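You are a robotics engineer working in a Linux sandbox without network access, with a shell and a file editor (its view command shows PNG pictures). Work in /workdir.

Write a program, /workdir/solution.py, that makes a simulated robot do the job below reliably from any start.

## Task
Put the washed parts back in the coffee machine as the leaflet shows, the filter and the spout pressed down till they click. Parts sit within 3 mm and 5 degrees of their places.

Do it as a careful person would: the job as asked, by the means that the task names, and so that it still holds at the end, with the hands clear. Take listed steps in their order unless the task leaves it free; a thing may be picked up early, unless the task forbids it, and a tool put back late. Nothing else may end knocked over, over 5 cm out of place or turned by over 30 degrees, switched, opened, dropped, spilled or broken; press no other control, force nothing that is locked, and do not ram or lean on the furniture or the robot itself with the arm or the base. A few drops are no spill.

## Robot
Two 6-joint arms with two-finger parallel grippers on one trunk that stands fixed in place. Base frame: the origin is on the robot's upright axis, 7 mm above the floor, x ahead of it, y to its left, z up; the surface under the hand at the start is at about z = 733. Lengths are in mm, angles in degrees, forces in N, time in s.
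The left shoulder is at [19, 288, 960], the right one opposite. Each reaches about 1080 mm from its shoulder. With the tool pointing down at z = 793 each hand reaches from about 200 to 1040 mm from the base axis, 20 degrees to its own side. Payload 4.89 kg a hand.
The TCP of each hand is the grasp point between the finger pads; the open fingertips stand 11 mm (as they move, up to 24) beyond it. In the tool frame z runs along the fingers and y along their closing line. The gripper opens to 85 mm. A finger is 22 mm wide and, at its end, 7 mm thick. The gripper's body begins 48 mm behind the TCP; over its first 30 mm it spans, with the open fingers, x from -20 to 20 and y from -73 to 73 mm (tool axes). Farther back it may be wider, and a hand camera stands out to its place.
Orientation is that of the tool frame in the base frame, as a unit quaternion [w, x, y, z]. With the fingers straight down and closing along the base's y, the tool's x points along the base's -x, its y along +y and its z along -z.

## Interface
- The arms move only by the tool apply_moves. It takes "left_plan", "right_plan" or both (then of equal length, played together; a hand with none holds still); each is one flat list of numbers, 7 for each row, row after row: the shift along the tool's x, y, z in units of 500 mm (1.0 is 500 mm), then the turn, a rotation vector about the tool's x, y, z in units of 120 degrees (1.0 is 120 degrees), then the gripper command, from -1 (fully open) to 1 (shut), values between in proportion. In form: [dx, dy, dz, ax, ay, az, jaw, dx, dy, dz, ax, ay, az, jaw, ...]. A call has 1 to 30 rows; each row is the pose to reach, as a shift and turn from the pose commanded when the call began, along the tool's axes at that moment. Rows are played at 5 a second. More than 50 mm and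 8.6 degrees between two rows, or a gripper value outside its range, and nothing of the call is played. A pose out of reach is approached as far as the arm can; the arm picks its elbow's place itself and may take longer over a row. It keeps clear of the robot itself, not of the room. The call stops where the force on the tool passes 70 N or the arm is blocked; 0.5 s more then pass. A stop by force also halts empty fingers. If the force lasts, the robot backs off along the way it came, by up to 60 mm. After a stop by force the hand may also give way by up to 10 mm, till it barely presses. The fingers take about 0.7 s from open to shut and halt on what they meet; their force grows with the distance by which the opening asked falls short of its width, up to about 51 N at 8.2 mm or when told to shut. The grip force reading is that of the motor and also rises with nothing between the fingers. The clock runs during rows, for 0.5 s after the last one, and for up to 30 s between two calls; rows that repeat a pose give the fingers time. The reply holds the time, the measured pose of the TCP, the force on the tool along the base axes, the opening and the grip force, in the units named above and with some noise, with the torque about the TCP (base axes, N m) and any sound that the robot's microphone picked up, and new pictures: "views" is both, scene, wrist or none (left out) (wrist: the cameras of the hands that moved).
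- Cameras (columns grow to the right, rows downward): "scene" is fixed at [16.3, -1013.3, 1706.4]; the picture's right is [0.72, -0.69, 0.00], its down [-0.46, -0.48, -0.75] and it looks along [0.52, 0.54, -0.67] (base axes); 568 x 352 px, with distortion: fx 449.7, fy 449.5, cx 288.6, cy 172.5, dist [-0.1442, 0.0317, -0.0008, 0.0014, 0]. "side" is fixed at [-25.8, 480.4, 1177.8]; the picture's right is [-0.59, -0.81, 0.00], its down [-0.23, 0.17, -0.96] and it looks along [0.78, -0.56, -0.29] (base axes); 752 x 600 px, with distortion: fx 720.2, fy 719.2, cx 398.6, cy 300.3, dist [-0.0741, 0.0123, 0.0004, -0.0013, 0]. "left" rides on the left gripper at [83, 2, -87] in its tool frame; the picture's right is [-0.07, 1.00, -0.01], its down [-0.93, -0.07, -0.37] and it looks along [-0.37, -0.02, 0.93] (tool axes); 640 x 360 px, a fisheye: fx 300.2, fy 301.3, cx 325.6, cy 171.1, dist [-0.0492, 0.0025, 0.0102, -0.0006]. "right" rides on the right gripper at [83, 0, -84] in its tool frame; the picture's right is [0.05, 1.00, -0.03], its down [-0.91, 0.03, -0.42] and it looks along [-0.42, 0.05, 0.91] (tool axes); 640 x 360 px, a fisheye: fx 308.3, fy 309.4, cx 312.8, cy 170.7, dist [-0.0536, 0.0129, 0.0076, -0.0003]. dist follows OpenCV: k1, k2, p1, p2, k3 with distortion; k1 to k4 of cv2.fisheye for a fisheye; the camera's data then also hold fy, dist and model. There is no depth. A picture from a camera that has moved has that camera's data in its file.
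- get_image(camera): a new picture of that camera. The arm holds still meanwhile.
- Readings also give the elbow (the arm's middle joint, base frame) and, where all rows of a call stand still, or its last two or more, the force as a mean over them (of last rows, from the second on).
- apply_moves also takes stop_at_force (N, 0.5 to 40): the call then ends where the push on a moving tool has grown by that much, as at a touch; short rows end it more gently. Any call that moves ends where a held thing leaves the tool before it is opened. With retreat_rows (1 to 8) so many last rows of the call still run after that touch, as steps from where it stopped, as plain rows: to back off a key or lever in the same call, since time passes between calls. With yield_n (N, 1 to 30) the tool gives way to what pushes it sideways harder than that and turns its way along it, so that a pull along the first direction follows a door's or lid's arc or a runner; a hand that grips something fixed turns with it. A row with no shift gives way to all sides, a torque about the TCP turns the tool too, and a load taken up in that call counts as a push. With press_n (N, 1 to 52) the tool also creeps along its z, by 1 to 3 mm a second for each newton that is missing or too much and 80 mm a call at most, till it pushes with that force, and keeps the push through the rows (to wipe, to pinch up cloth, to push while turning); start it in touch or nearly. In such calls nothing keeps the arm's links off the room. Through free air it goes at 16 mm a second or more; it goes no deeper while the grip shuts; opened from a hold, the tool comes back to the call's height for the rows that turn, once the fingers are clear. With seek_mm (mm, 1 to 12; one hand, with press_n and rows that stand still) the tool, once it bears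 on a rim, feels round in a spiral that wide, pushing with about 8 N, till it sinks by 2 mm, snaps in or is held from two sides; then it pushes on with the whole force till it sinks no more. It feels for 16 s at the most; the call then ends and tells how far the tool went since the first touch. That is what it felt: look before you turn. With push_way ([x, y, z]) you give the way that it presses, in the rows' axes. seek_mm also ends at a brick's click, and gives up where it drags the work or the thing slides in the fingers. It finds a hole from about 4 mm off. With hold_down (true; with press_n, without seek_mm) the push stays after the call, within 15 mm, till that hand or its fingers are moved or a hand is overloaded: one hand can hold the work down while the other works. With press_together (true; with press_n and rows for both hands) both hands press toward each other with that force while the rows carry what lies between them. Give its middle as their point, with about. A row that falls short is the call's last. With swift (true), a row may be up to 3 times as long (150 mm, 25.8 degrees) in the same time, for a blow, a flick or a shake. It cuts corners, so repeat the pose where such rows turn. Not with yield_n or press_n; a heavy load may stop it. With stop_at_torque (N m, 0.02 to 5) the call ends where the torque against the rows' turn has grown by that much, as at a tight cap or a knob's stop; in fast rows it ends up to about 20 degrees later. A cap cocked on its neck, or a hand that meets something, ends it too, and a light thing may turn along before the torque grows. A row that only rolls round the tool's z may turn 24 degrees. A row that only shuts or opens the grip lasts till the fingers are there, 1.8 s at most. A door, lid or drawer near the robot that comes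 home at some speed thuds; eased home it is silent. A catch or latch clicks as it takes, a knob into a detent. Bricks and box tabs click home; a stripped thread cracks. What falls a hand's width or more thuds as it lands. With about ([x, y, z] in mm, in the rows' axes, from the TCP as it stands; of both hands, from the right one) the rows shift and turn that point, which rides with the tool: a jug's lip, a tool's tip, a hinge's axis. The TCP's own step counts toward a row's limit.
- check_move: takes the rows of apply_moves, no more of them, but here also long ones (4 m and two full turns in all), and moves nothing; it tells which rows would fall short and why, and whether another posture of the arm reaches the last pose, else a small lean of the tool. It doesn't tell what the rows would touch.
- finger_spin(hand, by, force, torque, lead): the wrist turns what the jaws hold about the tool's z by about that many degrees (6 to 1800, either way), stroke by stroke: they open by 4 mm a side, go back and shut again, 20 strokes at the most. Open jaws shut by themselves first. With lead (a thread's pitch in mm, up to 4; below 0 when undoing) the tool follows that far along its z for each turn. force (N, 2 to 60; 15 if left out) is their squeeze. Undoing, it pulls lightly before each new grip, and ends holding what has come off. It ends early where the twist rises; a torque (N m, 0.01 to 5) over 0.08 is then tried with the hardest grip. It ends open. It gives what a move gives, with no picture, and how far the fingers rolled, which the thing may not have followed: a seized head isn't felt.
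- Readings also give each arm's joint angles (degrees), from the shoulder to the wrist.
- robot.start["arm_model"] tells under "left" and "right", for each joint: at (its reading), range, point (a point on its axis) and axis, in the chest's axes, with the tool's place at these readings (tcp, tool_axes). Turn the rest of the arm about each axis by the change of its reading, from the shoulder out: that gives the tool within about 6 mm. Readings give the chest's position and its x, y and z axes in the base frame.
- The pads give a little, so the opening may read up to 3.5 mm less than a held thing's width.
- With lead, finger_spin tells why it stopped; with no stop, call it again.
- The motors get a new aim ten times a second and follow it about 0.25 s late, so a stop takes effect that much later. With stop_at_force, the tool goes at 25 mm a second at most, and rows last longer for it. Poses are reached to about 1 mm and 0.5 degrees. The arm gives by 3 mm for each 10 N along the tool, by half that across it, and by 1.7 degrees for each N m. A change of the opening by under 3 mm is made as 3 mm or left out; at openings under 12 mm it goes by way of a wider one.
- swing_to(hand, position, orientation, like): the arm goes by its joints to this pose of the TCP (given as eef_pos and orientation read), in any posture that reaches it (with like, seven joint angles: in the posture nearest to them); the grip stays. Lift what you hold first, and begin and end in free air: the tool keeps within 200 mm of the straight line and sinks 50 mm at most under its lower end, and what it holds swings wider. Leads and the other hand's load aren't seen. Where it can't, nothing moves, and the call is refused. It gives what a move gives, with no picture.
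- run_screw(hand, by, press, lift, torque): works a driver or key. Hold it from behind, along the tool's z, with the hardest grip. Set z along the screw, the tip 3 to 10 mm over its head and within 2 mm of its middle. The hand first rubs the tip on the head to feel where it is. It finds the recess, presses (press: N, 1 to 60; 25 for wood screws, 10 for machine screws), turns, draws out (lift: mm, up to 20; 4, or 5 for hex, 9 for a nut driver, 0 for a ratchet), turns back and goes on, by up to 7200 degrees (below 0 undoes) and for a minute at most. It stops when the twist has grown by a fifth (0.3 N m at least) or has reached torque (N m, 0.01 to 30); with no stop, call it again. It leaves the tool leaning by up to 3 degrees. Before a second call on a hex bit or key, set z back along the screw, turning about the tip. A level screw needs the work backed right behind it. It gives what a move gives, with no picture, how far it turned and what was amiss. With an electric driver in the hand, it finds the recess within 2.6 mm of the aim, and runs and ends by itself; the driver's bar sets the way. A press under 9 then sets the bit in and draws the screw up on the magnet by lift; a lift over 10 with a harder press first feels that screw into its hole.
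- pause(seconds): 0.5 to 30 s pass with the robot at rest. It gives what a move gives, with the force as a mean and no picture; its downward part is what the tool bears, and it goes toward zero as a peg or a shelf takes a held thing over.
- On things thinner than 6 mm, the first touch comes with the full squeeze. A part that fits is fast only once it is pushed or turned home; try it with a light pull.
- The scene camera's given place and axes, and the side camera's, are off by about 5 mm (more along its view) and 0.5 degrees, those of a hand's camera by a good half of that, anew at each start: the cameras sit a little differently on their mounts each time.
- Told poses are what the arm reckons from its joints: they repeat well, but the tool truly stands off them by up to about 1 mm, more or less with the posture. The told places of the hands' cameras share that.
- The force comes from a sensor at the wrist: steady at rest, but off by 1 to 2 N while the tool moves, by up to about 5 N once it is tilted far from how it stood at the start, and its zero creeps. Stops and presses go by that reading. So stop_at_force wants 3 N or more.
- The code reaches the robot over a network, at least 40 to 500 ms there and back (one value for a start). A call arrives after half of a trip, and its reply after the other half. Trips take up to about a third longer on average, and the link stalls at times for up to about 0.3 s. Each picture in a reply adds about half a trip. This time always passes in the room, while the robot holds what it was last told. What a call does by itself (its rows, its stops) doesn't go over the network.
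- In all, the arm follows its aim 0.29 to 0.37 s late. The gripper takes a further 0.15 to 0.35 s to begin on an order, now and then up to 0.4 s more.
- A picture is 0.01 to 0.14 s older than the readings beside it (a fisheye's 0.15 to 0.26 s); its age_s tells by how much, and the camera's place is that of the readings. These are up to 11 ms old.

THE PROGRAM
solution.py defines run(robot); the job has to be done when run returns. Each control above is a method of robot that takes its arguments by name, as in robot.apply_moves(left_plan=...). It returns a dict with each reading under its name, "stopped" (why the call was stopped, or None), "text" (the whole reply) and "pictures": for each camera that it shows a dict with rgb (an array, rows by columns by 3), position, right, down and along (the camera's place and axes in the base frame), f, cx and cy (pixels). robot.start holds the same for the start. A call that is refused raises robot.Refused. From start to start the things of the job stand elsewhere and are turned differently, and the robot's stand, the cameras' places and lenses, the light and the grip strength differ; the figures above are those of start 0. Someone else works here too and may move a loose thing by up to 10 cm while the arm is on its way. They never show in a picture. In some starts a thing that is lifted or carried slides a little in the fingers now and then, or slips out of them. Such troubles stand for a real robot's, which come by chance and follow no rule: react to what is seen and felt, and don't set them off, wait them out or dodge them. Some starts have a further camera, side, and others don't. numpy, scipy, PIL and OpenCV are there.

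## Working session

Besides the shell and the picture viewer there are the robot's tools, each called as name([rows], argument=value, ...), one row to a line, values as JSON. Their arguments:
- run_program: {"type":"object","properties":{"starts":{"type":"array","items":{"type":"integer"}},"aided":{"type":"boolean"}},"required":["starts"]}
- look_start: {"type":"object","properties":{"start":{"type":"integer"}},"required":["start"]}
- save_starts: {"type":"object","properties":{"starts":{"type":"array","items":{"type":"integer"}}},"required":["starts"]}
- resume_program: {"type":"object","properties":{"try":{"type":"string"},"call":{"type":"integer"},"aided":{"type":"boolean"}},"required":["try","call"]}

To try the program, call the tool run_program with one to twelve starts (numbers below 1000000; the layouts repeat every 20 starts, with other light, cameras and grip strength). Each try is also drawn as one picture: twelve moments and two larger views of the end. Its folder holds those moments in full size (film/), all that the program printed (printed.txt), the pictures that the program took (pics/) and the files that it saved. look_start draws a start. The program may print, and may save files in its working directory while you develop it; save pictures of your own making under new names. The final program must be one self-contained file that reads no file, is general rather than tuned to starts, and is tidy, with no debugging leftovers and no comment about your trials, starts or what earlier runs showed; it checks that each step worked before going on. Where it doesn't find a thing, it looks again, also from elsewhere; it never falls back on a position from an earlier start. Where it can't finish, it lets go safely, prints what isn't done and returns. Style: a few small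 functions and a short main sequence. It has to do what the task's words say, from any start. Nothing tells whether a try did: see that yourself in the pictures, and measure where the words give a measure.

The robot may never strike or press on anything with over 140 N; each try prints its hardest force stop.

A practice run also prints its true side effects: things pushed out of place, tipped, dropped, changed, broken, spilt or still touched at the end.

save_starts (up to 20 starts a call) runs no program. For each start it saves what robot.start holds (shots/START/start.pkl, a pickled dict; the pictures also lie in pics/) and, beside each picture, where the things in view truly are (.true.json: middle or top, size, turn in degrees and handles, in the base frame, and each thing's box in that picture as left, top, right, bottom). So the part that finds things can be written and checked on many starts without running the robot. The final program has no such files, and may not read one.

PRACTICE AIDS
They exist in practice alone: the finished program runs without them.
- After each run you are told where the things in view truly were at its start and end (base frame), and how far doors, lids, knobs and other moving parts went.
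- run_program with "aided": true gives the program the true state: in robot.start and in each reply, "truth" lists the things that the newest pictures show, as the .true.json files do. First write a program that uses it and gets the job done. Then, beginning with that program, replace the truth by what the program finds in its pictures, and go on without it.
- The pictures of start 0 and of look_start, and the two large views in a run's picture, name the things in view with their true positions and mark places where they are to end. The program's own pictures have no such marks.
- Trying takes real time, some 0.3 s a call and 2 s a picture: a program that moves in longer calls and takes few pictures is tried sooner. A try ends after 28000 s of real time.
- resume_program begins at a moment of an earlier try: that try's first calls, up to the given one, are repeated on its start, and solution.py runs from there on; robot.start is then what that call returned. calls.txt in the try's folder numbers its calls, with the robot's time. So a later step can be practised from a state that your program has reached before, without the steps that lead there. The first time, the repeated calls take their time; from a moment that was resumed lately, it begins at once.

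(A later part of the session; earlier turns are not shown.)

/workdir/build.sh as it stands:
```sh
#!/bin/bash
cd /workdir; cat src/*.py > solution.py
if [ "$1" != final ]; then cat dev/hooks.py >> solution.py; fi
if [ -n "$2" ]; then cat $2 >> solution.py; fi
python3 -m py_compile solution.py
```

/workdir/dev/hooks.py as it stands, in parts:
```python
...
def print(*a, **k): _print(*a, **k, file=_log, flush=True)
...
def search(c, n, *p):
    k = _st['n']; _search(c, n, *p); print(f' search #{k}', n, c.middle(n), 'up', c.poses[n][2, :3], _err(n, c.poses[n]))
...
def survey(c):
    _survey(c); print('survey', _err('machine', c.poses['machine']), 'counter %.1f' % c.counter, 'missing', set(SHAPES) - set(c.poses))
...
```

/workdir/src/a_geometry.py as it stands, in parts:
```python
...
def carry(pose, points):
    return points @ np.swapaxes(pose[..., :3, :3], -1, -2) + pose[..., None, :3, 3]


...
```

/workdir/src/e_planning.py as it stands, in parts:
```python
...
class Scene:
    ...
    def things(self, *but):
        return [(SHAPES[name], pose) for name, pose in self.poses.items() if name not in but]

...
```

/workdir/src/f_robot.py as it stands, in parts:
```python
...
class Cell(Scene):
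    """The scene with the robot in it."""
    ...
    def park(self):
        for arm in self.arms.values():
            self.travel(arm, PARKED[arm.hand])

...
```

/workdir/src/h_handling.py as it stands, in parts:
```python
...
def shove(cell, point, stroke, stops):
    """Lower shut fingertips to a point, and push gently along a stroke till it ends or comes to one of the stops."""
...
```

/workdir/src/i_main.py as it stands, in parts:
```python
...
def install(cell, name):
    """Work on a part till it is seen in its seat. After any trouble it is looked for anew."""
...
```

View /workdir/pics/a.png

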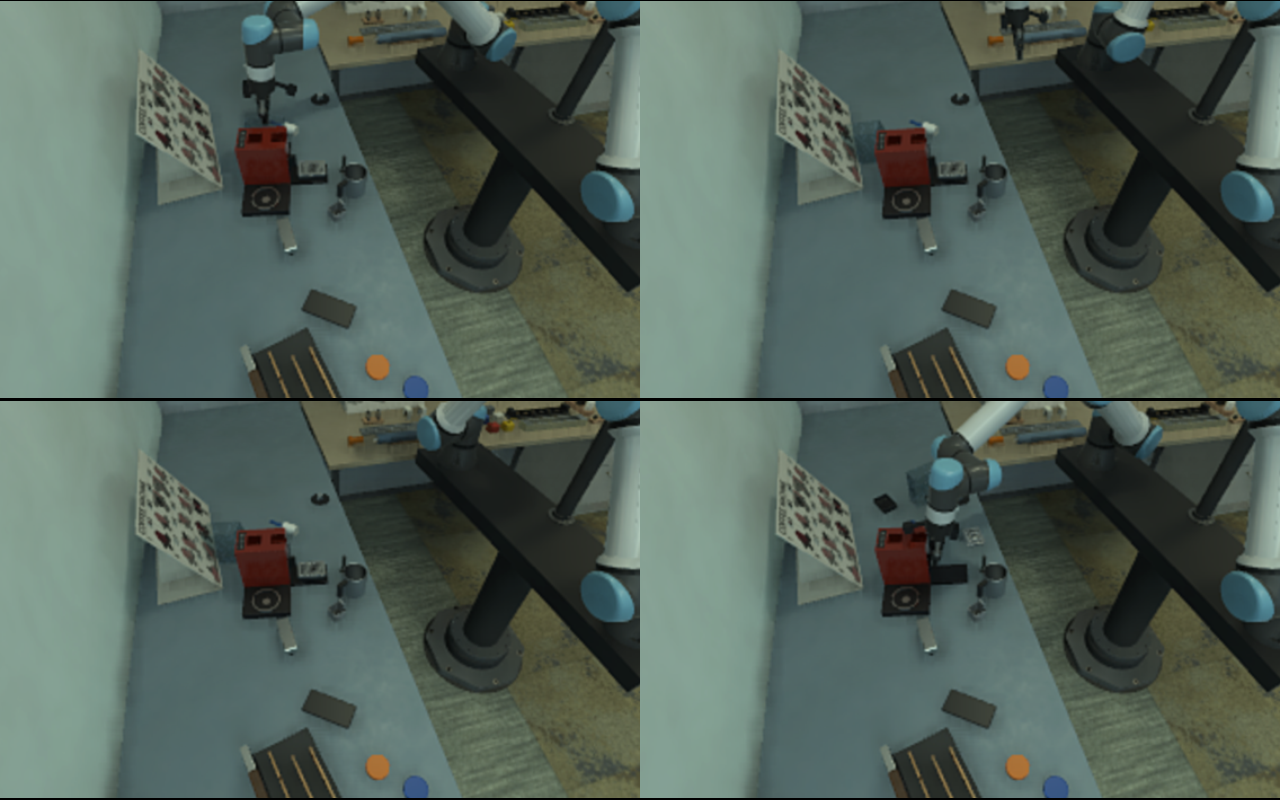

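```bash
cd /workdir && cat > dev/x2.py <<'E'
def _run(robot):
    c = Cell(robot); survey(c); P = c.poses['tank']; way = P[:3, 0] * np.sign(P[:2, 0] @ P[:2, 3])
    shove(c, carry(P, 108 * Z)[0] - 55 * way, 95 * way, c.things('tank')); c.park(); del c.poses['tank']
    search(c, 'tank', P); k = [0]; mv = globals()['move']
    def move(*a):
        k[0] += 1; assert k[0] < 8; mv(*a)
    globals()['move'] = move
    install(c, 'tank'); c.park()
E
./build.sh dev dev/x2.py
```

```text
(no output)
```

run_program(starts=[310,301], aided=true)

```text
start 310: the program ran to its end; ended at 759 s after 214 calls; force stops 0; side effects: none; picture: runs/037_start310/film.png
truly, at the start (base frame, mm): capsule bin middle [953.0, 271.0, 775.0], turned -109.0 degrees; drip tray middle [843.0, 330.0, 752.0], turned 85.0 degrees; cup grid middle [930.0, -323.0, 748.0], turned 94.0 degrees; water tank middle [741.0, -514.0, 803.0], turned 18.0 degrees; tank lid middle [802.0, -345.0, 748.0], turned 174.0 degrees; milk frother jug middle [871.0, 161.0, 781.0], turned 131.0 degrees; frother whisk middle [704.0, 315.0, 774.0], turned 47.0 degrees; frother lid middle [759.0, -202.0, 756.0], turned 120.0 degrees; capsule holder middle [642.0, 218.0, 767.0], turned 17.0 degrees; water filter middle [640.0, -227.0, 758.0], turned 59.0 degrees; coffee spout middle [679.0, 79.0, 762.0], turned 52.0 degrees; orange tin lid middle [691.0, 454.0, 748.0], turned -93.0 degrees; blue tin lid middle [677.0, 535.0, 748.0], turned -90.0 degrees; short divider middle [863.0, 499.0, 765.0], turned -63.0 degrees; yellow tin lid middle [709.0, 605.0, 748.0], turned -33.0 degrees; coffee machine middle [860.0, -59.0, 822.0], turned -78.0 degrees
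truly, at the end (base frame, mm): capsule bin middle [953.0, 271.0, 775.0], turned -109.0 degrees; drip tray middle [843.0, 330.0, 752.0], turned 85.0 degrees; cup grid middle [930.0, -323.0, 748.0], turned 94.0 degrees; water tank middle [937.0, -146.0, 813.0], turned 103.0 degrees; tank lid middle [761.0, -294.0, 748.0], turned 134.0 degrees; milk frother jug middle [871.0, 161.0, 781.0], turned 131.0 degrees; frother whisk middle [704.0, 315.0, 774.0], turned 47.0 degrees; frother lid middle [759.0, -202.0, 756.0], turned 120.0 degrees; capsule holder middle [642.0, 218.0, 767.0], turned 17.0 degrees; water filter middle [640.0, -227.0, 758.0], turned 59.0 degrees; coffee spout middle [679.0, 79.0, 762.0], turned 52.0 degrees; blind roller middle [219.0, -778.0, 768.0], turned -178.0 degrees; spring plug middle [473.0, -787.0, 766.0], turned -178.0 degrees; roller rest middle [219.0, -778.0, 746.0], turned -178.0 degrees

start 301: the program ran to its end; ended at 932 s after 230 calls; force stops 0; side effects: none; picture: runs/037_start301/film.png
truly, at the start (base frame, mm): capsule bin middle [1039.0, 143.0, 766.0], turned 162.0 degrees; drip tray middle [894.0, -509.0, 743.0], turned -162.0 degrees; cup grid middle [654.0, -225.0, 739.0], turned -5.0 degrees; water tank middle [740.0, -496.0, 794.0], turned -72.0 degrees; tank lid middle [873.0, 323.0, 739.0], turned 47.0 degrees; milk frother jug middle [692.0, 12.0, 772.0], turned -155.0 degrees; frother whisk middle [677.0, -76.0, 765.0], turned -169.0 degrees; frother lid middle [627.0, -439.0, 747.0], turned -50.0 degrees; capsule holder middle [758.0, 74.0, 758.0], turned 106.0 degrees; water filter middle [800.0, -330.0, 749.0], turned -49.0 degrees; coffee spout middle [910.0, 108.0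, 753.0], turned 178.0 degrees; coffee machine middle [849.0, -109.0, 813.0], turned -107.0 degrees; blue tin lid middle [765.0, 548.0, 739.0], turned -107.0 degrees; orange tin lid middle [821.0, 480.0, 739.0], turned -57.0 degrees
truly, at the end (base frame, mm): capsule bin middle [1039.0, 143.0, 766.0], turned 162.0 degrees; drip tray middle [894.0, -509.0, 743.0], turned -162.0 degrees; cup grid middle [654.0, -225.0, 739.0], turned -5.0 degrees; water tank middle [874.0, -223.0, 804.0], turned 73.0 degrees; tank lid middle [873.0, 323.0, 739.0], turned 47.0 degrees; milk frother jug middle [692.0, 12.0, 772.0], turned -155.0 degrees; frother whisk middle [677.0, -76.0, 765.0], turned -169.0 degrees; frother lid middle [627.0, -439.0, 747.0], turned -50.0 degrees; capsule holder middle [758.0, 74.0, 758.0], turned 106.0 degrees; water filter middle [800.0, -330.0, 749.0], turned -49.0 degrees; coffee spout middle [910.0, 108.0, 753.0], turned 178.0 degrees; spring plug middle [342.0, -770.0, 757.0], turned 173.0 degrees; plug rest middle [343.0, -770.0, 740.0], turned -7.0 degrees
```

```bash
cd /workdir && grep -hv '  rec' runs/037*/log.txt | cut -c1-120 | head -60
```

```text
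survey ERR [-0.2  0.6 -0.3] tilt 0/0 counter 731.5 missing set()
 search #46 tank [ 779.  -600.4  784.8] up [0.9 0.5 0. ] ERR [ 32.8 -10.8  -4.1] tilt 89/90
#142 t573 tank right w3 tilt 55>40 seat
 !#145 it is not where it was @move/pick/confirm
 search #148 tank [ 768.2 -577.9  760.2] up [-1.  0. -0.] ERR [0.8 1.2 0.3] tilt 90/90
#202 t819 tank right w3 tilt 50>40 seat
 #215 slid 0.0 M [-0.4 -0.1] ERR [-1.2 -0.1 -0.6] tilt 0/0 in  [0.3 0.9 0.1]
 sits [1.6 0.3] 0.58 ERR [-0.3  0.1 -0. ] tilt 0/0
calls 230 sim 931.4 real 714 in calls 506
survey ERR [-0.1 -0.1  0.2] tilt 0/0 counter 740.9 missing set()
 search #46 tank [ 823.2 -486.6  769.8] up [-1.  0. -0.] ERR [0.2 0.3 0.3] tilt 90/90
 !#88 no way to take the tank to its seat @move/plan/plan
 search #96 tank [ 800.1 -451.4  769.8] up [-1. -0. -0.] ERR [0.2 0.4 0.4] tilt 90/90
 !#138 no way to take the tank to its seat @move/plan/plan
 search #146 tank [ 766.6 -426.   769.8] up [-1. -0. -0.] ERR [ 0.2 -0.5  0.4] tilt 90/90
#188 t662 tank right w3 tilt 50>40 seat
 #200 slid 0.0 M [-0.2  0.2] ERR [-0.  -0.7  2. ] tilt 0/0 in  [ 1.4 -0.2  1.4]
 sits [0.4 0. ] 0.55 ERR [-0.1  0.7  0.4] tilt 0/0
calls 214 sim 759.4 real 591 in calls 442
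```

```bash
cd /workdir && cat build.sh && wc -l src/*.py
```

```text
#!/bin/bash
cd /workdir; cat src/*.py > solution.py
if [ "$1" != final ]; then cat dev/hooks.py >> solution.py; fi
if [ -n "$2" ]; then cat $2 >> solution.py; fi
python3 -m py_compile solution.py
  168 src/a_geometry.py
   90 src/b_parts.py
   85 src/c_kinematics.py
  275 src/d_vision.py
  339 src/e_planning.py
  179 src/f_robot.py
  159 src/g_finding.py
  244 src/h_handling.py
   63 src/i_main.py
 1602 total
```

```bash
cd /workdir && cat src/h_handling.py
```

```text
# ---------------------------------------------------------------- handling

AT_REST = (2.5, 2.5, .7, .3, .3, 3)
SLIPPED = (.6, .6, 3, 1, 1, .7)
SWUNG = (1.5, .3, 3, 1.5, 5, 4)
IN_SEAT = (.5, .5, .01, .01, .01, .5)
IN_RING = (.5, .5, .3, .01, .01, 6)
ASKEW = (2.5, 2.5, 3, 6, 6, 6)
SQUARE = 2.7


def poise(cell, name, point, stroke=0 * Z):
    """Bring shut fingertips over a point, clear of all but the named thing and with room for a stroke; gives the arm
    and the pose at which they are on the point."""
    shut = Hold(0, 0, 0, 0, 0)
    choices = [Grasp(pad_pose(shut, lean, flip, on_corner=True), shut, 0) for lean in range(0, 60, 5) for flip in (0, 180)]
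    poses = shift(point) @ turn(Z, np.arange(0, 360, 10))
    station = Station(choices, poses, LIFT @ shift(stroke) @ poses, slack=0)
    station.check(cell, name, .5)
    if np.isinf(station.costs.min()):
        raise Trouble('the fingertips cannot get there')
    side, index, k = np.unravel_index(station.costs.argmin(), station.costs.shape)
    arm, tool = cell.arms[list(SIDE)[side]], poses[k] @ choices[index].pose
    arm.opening = 0
    cell.travel(arm, LIFT @ tool)
    return arm, tool


def touch(cell, name, point, forces=(), stroke=0 * Z):
    """Set shut fingertips down on a point of a thing and press with each force in turn till it clicks, standing
    still or along a stroke; gives how far over the point they came to bear."""
    (arm, tool), clicks = poise(cell, name, point, stroke), cell.clicks
    arm.slide(shift(5 * Z) @ tool) or arm.slide(shift(-10 * Z) @ tool, 1, 3)
    height = (carry(arm.pose @ inv(tool), point) - point)[0, 2]
    for force in forces:
        if cell.clicks == clicks:
            arm.press(-Z, force, stroke)
    arm.slide(LIFT @ LIFT @ arm.pose, force=30)
    return height


def shove(cell, point, stroke, stops):
    """Lower shut fingertips to a point, and push gently along a stroke till it ends or comes to one of the stops."""
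    arm, tool = poise(cell, None, point)
    tools, balls = shift(np.linspace(0, stroke, 100)) @ tool, hand_balls(0)
    free = cell.gaps(carry(tools[:-1], balls[:, :3]), balls[:, 3], stops).min(1) > 1
    if not arm.slide(tool, force=4):
        arm.slide(tools[free.cumprod().sum()], 2, 4)
        arm.slide(tool)
    arm.slide(LIFT @ LIFT @ arm.pose, force=20)


def turn_tank(cell):
    """A tank on its side can be gripped only at its mouth: push that round toward the robot."""
    pose = cell.poses['tank']
    away = pose[:3, 1] * np.sign(pose[:2, 1] @ pose[:2, 3]) * [1, 1, 0]
    shove(cell, carry(pose, 110 * Z)[0] + 85 * away + 10 * Z, -80 * away, cell.things('tank'))


def draw_out(cell, name):
    """Draw a part that lies cramped on the counter toward more room, under the fingertips."""
    shape, pose = SHAPES[name], cell.poses[name]
    points, plumb = carry(pose, shape.points), cell.middle(name) + np.arange(shape.radius, 0, -.5)[:, None] * Z
    solid = shape.tone_at(carry(inv(pose), plumb)) != AIR
    if points[:, 2].min() < cell.counter + 3 and solid.any():
        strokes = 50 * turn(Z, np.arange(0, 360, 10))[:, :3, 0]
        moved = points + np.linspace(strokes / 3, strokes, 3)[:, :, None]
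        room = cell.gaps(moved, 0, cell.things(name), 60).min(-1) - cell.outside(moved).mean(-1) / 4
        touch(cell, name, plumb[solid][0], [4], strokes[room.sum(0).argmax()])


def make_reachable(cell, name):
    """Push or draw a part that lies where no grip can be had."""
    pose = cell.poses[name]
    if name == 'tank' and abs(pose[2, 0]) > .7 and pose[:2, 2] @ unit(pose[:2, 3]) > -.7:
        with suppress(Trouble):
            return turn_tank(cell)
    draw_out(cell, name)


def confirm(cell, name, pose, views):
    """The pose of a loose part as the views show it; the last one has to bear it out."""
    shape, things = SHAPES[name], cell.things(name)
    pose = best_fit(shape, pose, views, things, AT_REST)
    if likeness(shape, pose, views[-1:], things) < SEEN * .7 ** cell.false_alarms[name]:
        raise Trouble('it is not where it was')
    cell.poses[name] = pose
    return pose


def pick(cell, arm, name, step):
    """Close in on a part, making sure at each stage that it is still there, and grip it."""
    grasp, pose = step.grasp, step.taken
    arm.opening = min(85, grasp.width + step.slack)
    cell.travel(arm, pose @ grasp.pose @ BACK_OFF)
    view = cell.view(arm)
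    tool = confirm(cell, name, pose, [view]) @ grasp.pose
    try:
        if arm.slide(tool @ shift(-35 * Z)) or arm.slide(tool, force=6):
            raise Trouble('the fingers met something')
        tool = confirm(cell, name, pose, [view, cell.view(arm)]) @ grasp.pose
        arm.slide(tool)
        arm.grip(0)
        if abs(arm.width - grasp.width) > min(4, grasp.width - 1):
            raise Trouble('the grip missed it')
    except Trouble:
        arm.grip(max(arm.width + 6, grasp.width + step.slack))
        arm.slide(arm.pose @ BACK_OFF, force=30)
        raise
    arm.load, arm.held = name, twist(untwist(inv(arm.pose) @ tool) * [1, 0, 1, 0, 1, 0]) @ inv(grasp.pose)
    cell.seated.discard(name)
    del cell.poses[name]


def bring(cell, arm, pose):
    """Lift the load and carry it to a pose."""
    arm.slide(LIFT @ arm.pose, force=20)
    cell.travel(arm, pose @ inv(arm.held))


def set_down(cell, arm, pose):
    """Put the load on the counter, and see that it stays."""
    name = arm.load
    bring(cell, arm, LIFT @ pose)
    arm.slide(shift(-6 * Z) @ pose @ inv(arm.held), 1, 3)
    arm.release(pose)
    confirm(cell, name, pose, [cell.view(arm)])


def clear_hands(cell):
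    """Lower whatever is still held till it bears on something, leave it there, and park the arms."""
    for arm in cell.arms.values():
        with suppress(Trouble):
            if arm.load:
                arm.slide(shift((cell.counter - arm.pose[2, 3]) * Z) @ arm.pose, 3, 4)
                arm.release(arm.pose @ arm.held)
        with suppress(Trouble):
            cell.travel(arm, PARKED[arm.hand])


def aim(cell, arm, gripped):
    """Take a view, and see in it where the machine stands and whether the load has shifted since it was gripped."""
    views, shape, firm = [cell.view(arm)], SHAPES[arm.load], arm.pose @ gripped
    cell.follow_machine(views, 1.5, [(shape, firm)])
    slid = best_fit(shape, shift(-4 * Z) @ firm, views, cell.things(), SLIPPED, shift(arm.pose[:3, 3]))
    swung = best_fit(shape, shift(-2 * Z) @ firm, views, cell.things(), SWUNG, arm.pose)
    merits = [(likeness(shape, pose, views, cell.things()) - doubt, pose) for pose, doubt in ((firm, 0), (slid, .03), (swung, .12))]
    arm.held = inv(arm.pose) @ max(merits, key=itemgetter(0))[1]


def ease_in(arm, target, out, depth):
    """Move the load into its seat, feeling for the way if need be. Tell whether it is within the seat's depth; one
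    that is felt to be held in may seem to stand prouder, as it can have slid in the fingers."""
    def proud():
        return (arm.pose @ arm.held - target)[:3, 3] @ out

    beyond = shift(-(proud() + 4) * out) @ arm.pose
    if out @ Z < .5:
        arm.slide(beyond, 2, 4.5, yield_n=2)
        return proud() < 4
    to_press = arm.slide(beyond, 2, 7) and not PARTS[arm.load].button
    if to_press:
        arm.press(-out, 10)
    held_in = proud() > min(depth - 2, 6) and arm.press(-out, 10, seek_mm=4)
    entered = proud() < max(depth - 2, 8 * held_in)
    if to_press and entered:
        arm.press(-out, 22)
    return entered


def withdraw(arm, pose, out):
    """Draw the load straight out of its seat, as far as a pose."""
    arm.slide(shift(max(0, (pose - arm.pose @ arm.held)[:3, 3] @ out) * out) @ arm.pose, force=20)


def seat(cell, arm, pose):
    """Bring the load to its seat by eye, and ease it in by feel."""
    name, part, gripped, axes = arm.load, PARTS[arm.load], arm.held, cell.poses['machine'][:3, :3]
    entry, mouth = np.array([part.entry, part.mouth]) @ axes.T - (pose - cell.goal(name))[:3, 3]
    out, local = axes @ unit(np.array(part.mouth)).round(), inv(cell.poses['machine']) @ pose
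    if norm(np.cross((arm.pose @ arm.held - pose)[:3, 3], out)) < 6:
        withdraw(arm, shift(mouth) @ pose, out)
    bring(cell, arm, shift(entry) @ pose)
    for higher in (0, 3, -3):
        aim(cell, arm, gripped)
        target = cell.poses['machine'] @ local
        arm.slide(shift(mouth + 11 * out + higher * Z) @ target @ inv(arm.held), force=5)
        if ease_in(arm, target, out, mouth @ out):
            cell.seated.add(name)
            return arm.release(cell.goal(name), 7)
        withdraw(arm, shift(entry - 5 * out) @ target, out)
        arm.slide(shift(entry) @ target @ inv(arm.held))
    raise Trouble(f'the {name} does not go in')


def sits(cell, name, views):
    """Whether the views show a part in its seat; its pose is set to what they show."""
    cell.follow_machine(views, 4)
    shape, goal, things = SHAPES[name], cell.goal(name), cell.things(name)
    home, free = fit(shape, goal, views, things, IN_SEAT, reaches=(3, 2)), best_fit(shape, goal, views, things, ASKEW)
    as_home, as_free = (likeness(shape, pose, views, things) for pose in (home, free))
    if max(as_home, as_free) < SEEN * .8 ** cell.false_alarms[name]:
        raise Trouble('it is not in its seat')
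    well = as_home > .95 * as_free or np.less(apart(name, free, goal), (3, 4.5)).all()
    cell.poses[name] = home if well else free
    return well


def inspect(cell, name):
    """Whether a part sits in its seat, seen from three sides, and from more where these leave a doubt."""
    views = [cell.view(cell.busy_arm)]
    for view in cell.look_round(cell.busy_arm, carry(cell.goal(name), SHAPES[name].points), 170, 4, name):
        views.append(view)
        if len(views) % 2 and sits(cell, name, views):
            return True
    return False


def push_handle(cell, error, spot):
    """Push the jug's handle, which stands turned by that angle, sideways at a spot to where it belongs."""
    start, end = (carry(cell.goal('jug') @ turn(Z, angle), spot)[0] for angle in (error + 30 * np.sign(error), 0))
    shove(cell, start, end - start, [*cell.things('jug'), (SHAPES['jug'], cell.goal('jug'))])


def jug_error(cell):
    """See by what angle the jug stands turned in its ring."""
    views = list(cell.look_round(cell.busy_arm, carry(cell.goal('jug'), JUG_HANDLE + 20 * DIRECTIONS), 180, 2, 'jug'))
    cell.follow_machine(views, 2)
    goal = cell.goal('jug')
    cell.poses['jug'] = best_fit(SHAPES['jug'], goal, views, cell.things('jug'), IN_RING, goal)
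    return untwist(inv(goal) @ cell.poses['jug'])[5]


def square_jug(cell):
    """The jug turns freely in its ring: bring its handle back to where it belongs; gives the angle that is left."""
    error = jug_error(cell)
    for higher in (0, 15, 0, 15):
        if abs(error) > SQUARE:
            with suppress(Trouble):
                push_handle(cell, error, JUG_HANDLE + higher * Z)
                error = jug_error(cell)
    return abs(error)
```

```bash
cd /workdir && cat src/i_main.py
```

```text
# ---------------------------------------------------------------- the job

def move(cell, name):
    """Take a part one step toward its seat; where that fails, put it back."""
    if name == 'spout' and name not in cell.seated:
        tell_ends(cell)
    try:
        step = plan(cell, name)
    except Trouble:
        make_reachable(cell, name)
        raise
    arm = cell.arms[step.hand]
    pick(cell, arm, name, step)
    try:
        (seat if step.final else set_down)(cell, arm, step.put)
    finally:
        if arm.load:
            set_down(cell, arm, step.taken)


def is_home(cell, name, clicks, leeway):
    """Whether a part sits in its seat; one that has to click is pressed down if it hasn't yet, and the jug is
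    turned right to within the leeway."""
    button, sitting = PARTS[name].button, inspect(cell, name)
    if button and sitting and cell.clicks == clicks:
        touch(cell, name, carry(cell.poses[name], np.array(button))[0], (20, 35, 50))
    if sitting and 'jug' in (name, PARTS[name].base):
        sitting = square_jug(cell) < leeway or name != 'jug'
    return cell.clicks > clicks if button else sitting


def install(cell, name):
    """Work on a part till it is seen in its seat. After any trouble it is looked for anew."""
    last_pose, clicks, reason = cell.goal(name), cell.clicks, 'it does not stay'
    for leeway in np.linspace(SQUARE, 5, 14):
        try:
            if name not in cell.poses:
                search(cell, name, last_pose)
            if name in cell.seated and is_home(cell, name, clicks, leeway):
                return
            move(cell, name)
        except Trouble as trouble:
            clear_hands(cell)
            last_pose, reason = cell.poses.pop(name, last_pose), trouble
            cell.seated.discard(name)
    raise Trouble(f'the {name} is not in its seat: {reason}')


def run(robot):
    cell, to_do = Cell(robot), list(PARTS)
    try:
        survey(cell)
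        for name in PARTS:
            install(cell, name)
            to_do.remove(name)
        for name in 'grid', 'tank_lid', 'frother_lid', 'holder':  # these lie loose on top: see that they stayed
            install(cell, name)
        if apart('jug', cell.poses['jug'], cell.goal('jug'))[1] > 5:
            print('Not done: the jug stands turned in its ring.')
    except Trouble as trouble:
        print(f'Stopped, as {trouble}. Not put in: {to_do}')
    finally:
        clear_hands(cell)
```

```bash
cd /workdir && ./build.sh final && python3 - <<'E'
import ast,re,collections
src=open('solution.py').read()
t=ast.parse(src)
names=collections.Counter()
for n in ast.walk(t):
    if isinstance(n,ast.Name) and isinstance(n.ctx,ast.Load): names[n.id]+=1
    if isinstance(n,ast.Attribute) and isinstance(n.ctx,ast.Load): names[n.attr]+=1
defs=[]
for n in ast.walk(t):
    if isinstance(n,(ast.FunctionDef,ast.ClassDef)): defs.append(n.name)
    if isinstance(n,(ast.Import,ast.ImportFrom)):
        defs+= [a.asname or a.name for a in n.names]
    if isinstance(n,ast.Name) and isinstance(n.ctx,ast.Store): defs.append(n.id)
    if isinstance(n,ast.Attribute) and isinstance(n.ctx,ast.Store): defs.append(n.attr)
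    if isinstance(n,ast.arg): defs.append(n.arg)
print('unused',sorted({d for d in defs if not names[d]}))
import builtins
loads={n.id for n in ast.walk(t) if isinstance(n,ast.Name) and isinstance(n.ctx,ast.Load)}
print('undefined',sorted(loads-set(defs)-set(dir(builtins))))
print(max(len(l) for l in src.splitlines()))
print([l for l in src.splitlines() if re.search(r'print\(|open\(|pickle|imwrite|truth',l)])
E
head -40 solution.py; cat dev/hooks.py; cat dev/dry.py | head -60
```

```text
unused ['_']
undefined ['refusal', 'trouble']
134
["            print('Not done: the jug stands turned in its ring.')", "        print(f'Stopped, as {trouble}. Not put in: {to_do}')"]
"""Reassemble the coffee machine: find each part by its edges, plan a grasp, seat it by feel, check it by eye.

Lengths are in mm and angles in degrees; a pose is a 4 x 4 matrix, and most functions take stacks of them.
"""
from collections import Counter
from contextlib import suppress
from dataclasses import dataclass, replace
from functools import lru_cache, reduce
from itertools import groupby, islice, product, starmap
from operator import itemgetter
from typing import NamedTuple

import cv2
import numpy as np
from numpy.lib.stride_tricks import sliding_window_view
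from numpy.linalg import inv, norm
from scipy import ndimage, sparse
from scipy.sparse.csgraph import dijkstra
from scipy.spatial import ConvexHull, KDTree
from scipy.spatial.transform import Rotation

X, Y, Z = np.eye(3)
SIDE = {'left': 1, 'right': -1}
OTHER = {'left': 'right', 'right': 'left'}


class Trouble(Exception):
    """A step did not work as planned."""


# ---------------------------------------------------------------- geometry

def turn(axis, degrees):
    vectors = np.radians(degrees)[..., None] * np.asarray(axis, float)
    pose = np.tile(np.eye(4), vectors.shape[:-1] + (1, 1))
    pose[..., :3, :3] = Rotation.from_rotvec(vectors.reshape(-1, 3)).as_matrix().reshape(vectors.shape + (3,))
    return pose


def shift(vector):
# appended to development builds: logging only
import pickle as _pk, time as _tm, sys as _sys, traceback as _tb
np.set_printoptions(precision=1, suppress=True, linewidth=200)
_log = open('log.txt', 'w'); _print = print; _st = dict(n=0, k=0, t=0, truth={})
def print(*a, **k): _print(*a, **k, file=_log, flush=True)
_NAMES = dict(bin='capsule bin', tray='drip tray', grid='cup grid', tank='water tank', filter='water filter', tank_lid='tank lid', jug='milk frother jug', whisk='frother whisk', frother_lid='frother lid', holder='capsule holder', spout='coffee spout', machine='coffee machine')
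class _Robot:
    def __init__(s, r): s.r, s.start, s.Refused = r, r.start, r.Refused; s.f = open('replies.txt', 'w')
    def apply_moves(s, **k):
        t0 = _tm.time(); r = s.r.apply_moves(**k); _st['k'] += _tm.time() - t0; _st['n'] += 1; _st['t'] = r['time']; h = 'left' if 'left_plan' in k else 'right'
        if r.get('truth'): _st['truth'] = {t['name']: t for t in r['truth']}
        who = '/'.join(f.name for f in _tb.extract_stack()[-5:-2])
        extra = [l for l in r['text'].split('\n') if not l.startswith(('left_', 'right_', 'time', 'chest', 'left joints', 'right joints')) and 'joints allow' not in l]
        _print(_st['n'], r['time'], '(%.1f)' % (_tm.time() - t0), who, {a: b for a, b in k.items() if 'plan' not in a}, r[h + '_eef_pos'], 'F', r[h + '_contact_force'], 'w', r[h + '_grip_width'], 'elbow', r[h + '_joint angles'][3], *extra, file=s.f, flush=True)
        for l in extra:
            if 'heard' in l or 'left the tool' in l or 'its limit' in l: print(f' [#{_st["n"]} {l[:60]}]')
        return r
def _state(c): return dict(poses=dict(c.poses), counter=c.counter, footholds=c.footholds, border=c.border, other={k: v for k, v in vars(c).items() if k not in ('tries', 'suspects', 'robot', 'arms', 'view_from', 'first_views', 'views')}, arms={h: {k: v for k, v in vars(a).items() if k not in ('robot', 'reply', 'scene')} for h, a in c.arms.items()})
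_view = Cell.view
def _v(c, arm):
    v = _view(c, arm)
    _pk.dump(dict(_state(c), pic=v.picture, hand=arm.hand, pose=v.pose, tools={h: (a.width, a.pose) for h, a in c.arms.items()}, truth=_st['truth'], who='/'.join(f.name for f in _tb.extract_stack()[-4:-1])), open(f'v{_st["n"]:04d}.pkl', 'wb'))
    return v
Cell.view = _v
_plan = plan
def plan(c, n):
    _pk.dump(_state(c), open(f's{_st["n"]:04d}.pkl', 'wb')); r = _plan(c, n); h, g, sl, a, b, last = r; tl = lambda T: round(np.degrees(np.arccos(np.clip(-(T @ g.pose)[2, 2], -1, 1))))
    print(f'#{_st["n"]} t{_st["t"]:.0f} {n} {h} {'*' * (sl < 16)}w{g.width} tilt {tl(a)}>{tl(b)}', 'seat' if last is True else b[:3, 3].round()); return r
_search = search
def search(c, n, *p):
    k = _st['n']; _search(c, n, *p); print(f' search #{k}', n, c.middle(n), 'up', c.poses[n][2, :3], _err(n, c.poses[n]))
def _err(n, P):
    t = _st['truth'].get(_NAMES[n])
    if not t: return ''
    return f"ERR {(carry(P, SHAPES[n].centre)[0] - t['centre']) @ P[:3, :3]} tilt {np.degrees(np.arccos(np.clip(P[2, 2], -1, 1))):.0f}/{t['tilt']}"
_recognise = recognise
def recognise(c, n, V, p):
    r = _recognise(c, n, V, p); print(f'  rec #{_st["n"]}', carry(inv(c.poses['machine']), p)[0].round(), 'C %.1f' % r[0]); return r
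_aim = aim
def aim(c, a, g):
    M = c.poses['machine']; _aim(c, a, g); h = a.held; _st['aim'] = f' #{_st["n"]} slid {(a.pose @ h - a.pose @ g)[2, 3]:.1f} M {untwist(inv(M) @ c.poses["machine"])[:2]} ' + _err(a.load, a.pose @ h)
_ease_in = ease_in
def ease_in(a, target, out, depth):
    n = _st['n']; r = _ease_in(a, target, out, depth); print(_st['aim'], 'in' if r else 'FAIL', 'SEEK' * ('first touch' in a.reply['text']), untwist(inv(target) @ a.pose @ a.held)[:3]); return r
_sits = sits
def sits(c, n, V):
    r = _sits(c, n, V); S = SHAPES[n]; P = best_fit(S, c.goal(n), V, c.things(n), ASKEW)
    print(' sits' if r else ' ASKEW', np.array(apart(n, P, c.goal(n))), '%.2f' % likeness(S, P, V, c.things(n)), _err(n, c.goal(n))); return r
def _ti(s, why): Exception.__init__(s, why); print(f' !#{_st["n"]}', str(why)[:100], '@' + '/'.join(f.name for f in _tb.extract_stack()[-4:-1]))
Trouble.__init__ = _ti
_survey = survey
def survey(c):
    _survey(c); print('survey', _err('machine', c.poses['machine']), 'counter %.1f' % c.counter, 'missing', set(SHAPES) - set(c.poses))
_run = run
def run(robot):
    t0 = _tm.time()
    try: _run(_Robot(robot))
    except Exception: print(_tb.format_exc()[-900:])
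    print('calls', _st['n'], 'sim', _st['t'], 'real', round(_tm.time() - t0), 'in calls', round(_st['k']))
_push_handle = push_handle
def push_handle(c, e, s):
    print(f' PUSH #{_st["n"]} error {e:.1f}'); return _push_handle(c, e, s)
_square_jug = square_jug
def square_jug(c):
    r = _square_jug(c); print(f' {"sits" * int(r < 2)} jug yaw {r:.1f}'.replace('  ', ' ')); return r
"""whole-job dry run of the built solution.py on a kinematic stand-in with mocked vision; catches coding errors"""
import sys,os,pickle,numpy as np,shutil
from p1 import scene_of,calibrated,B
s=int(sys.argv[1]); sc=scene_of(s%20); V=calibrated(s%20)[1]
g={'__name__':'x'}; shutil.rmtree(f'/tmp/dry/start{s}',True); os.makedirs(f'/tmp/dry/start{s}'); os.chdir(f'/tmp/dry/start{s}')
src=open('/workdir/solution.py').read().split('# appended to development'); exec(compile(src[0],'/workdir/solution.py','exec'),g)
from scipy.spatial.transform import Rotation
from numpy.linalg import inv,norm
twist,untwist=g['twist'],g['untwist']; S=dict(w=0); truth=dict(sc.poses)
class R:
    class Refused(Exception): pass
    start=pickle.load(open(f'/workdir/shots/{s%20}/start.pkl','rb')); st=dict(start)
    def apply_moves(s,**k):
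        h='left' if 'left_plan' in k else 'right'; rows=np.reshape(k[h+'_plan'],(-1,7)); assert len(rows)<=30 and np.isfinite(rows).all() and abs(rows[:,6]).max()<=1
        P=np.array([np.eye(4),*twist(rows[:,:6]*g['ROW_UNITS'])]); D=np.array([untwist(inv(a)@b) for a,b in zip(P,P[1:])])
        assert norm(D[:,:3],axis=1).max()<50 and norm(D[:,3:],axis=1).max()<8.6
        import json; json.dumps(k)
        T=B.read_pose(s.st,h)@P[-1]; s.st=dict(s.st); s.st[h+'_eef_pos']=T[:3,3]; s.st[h+'_orientation']=np.roll(Rotation.from_matrix(T[:3,:3]).as_quat(),1); s.st['stopped']=None; s.st['text']='heard: snap'*(k.get('press_n',0)>30)
        s.st[h+'_grip_width']=max(S['w'],(1-rows[-1,6])*42.5); s.st['time']+=len(rows)/5
        return s.st
def survey(c): c.park(); c.poses,c.counter,c.first_views=dict(sc.poses),sc.counter,V; c.widen_border()
def plan(c,n,p=g['plan']): r=p(c,n); S['w']=r.grasp.width; return r
def best_fit(shape,pose,*a,f=g['best_fit'],**k): f(shape,pose,*a,**k); return pose
g.update(survey=survey,plan=plan,best_fit=best_fit,likeness=lambda *a:.7,fresh_places=lambda c,n,v,l:[truth[n][:3,3]],recognise=lambda c,n,*a:(20,truth[n]))
g['fit']=lambda shape,pose,*a,**k:pose
if len(src)>1: exec('#'+src[1],g)
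g['run'](R())
if len(src)>1: print(*[l[:110] for l in open('log.txt').read().split('\n') if not l.startswith(('#',' sits',' #',' search','  rec','  ends',' ['))][-14:],sep='\n')
```

```bash
cd /workdir && ./build.sh final && md5sum solution.py && cd dev && time OMP_NUM_THREADS=1 python3 dry.py 3; echo rc $?; cd ..
```

```text
ae97b2919ab058ad7aa791483352d801  solution.py
rc 0
real	0m57.542s
user	0m57.225s
sys	0m0.735s
```

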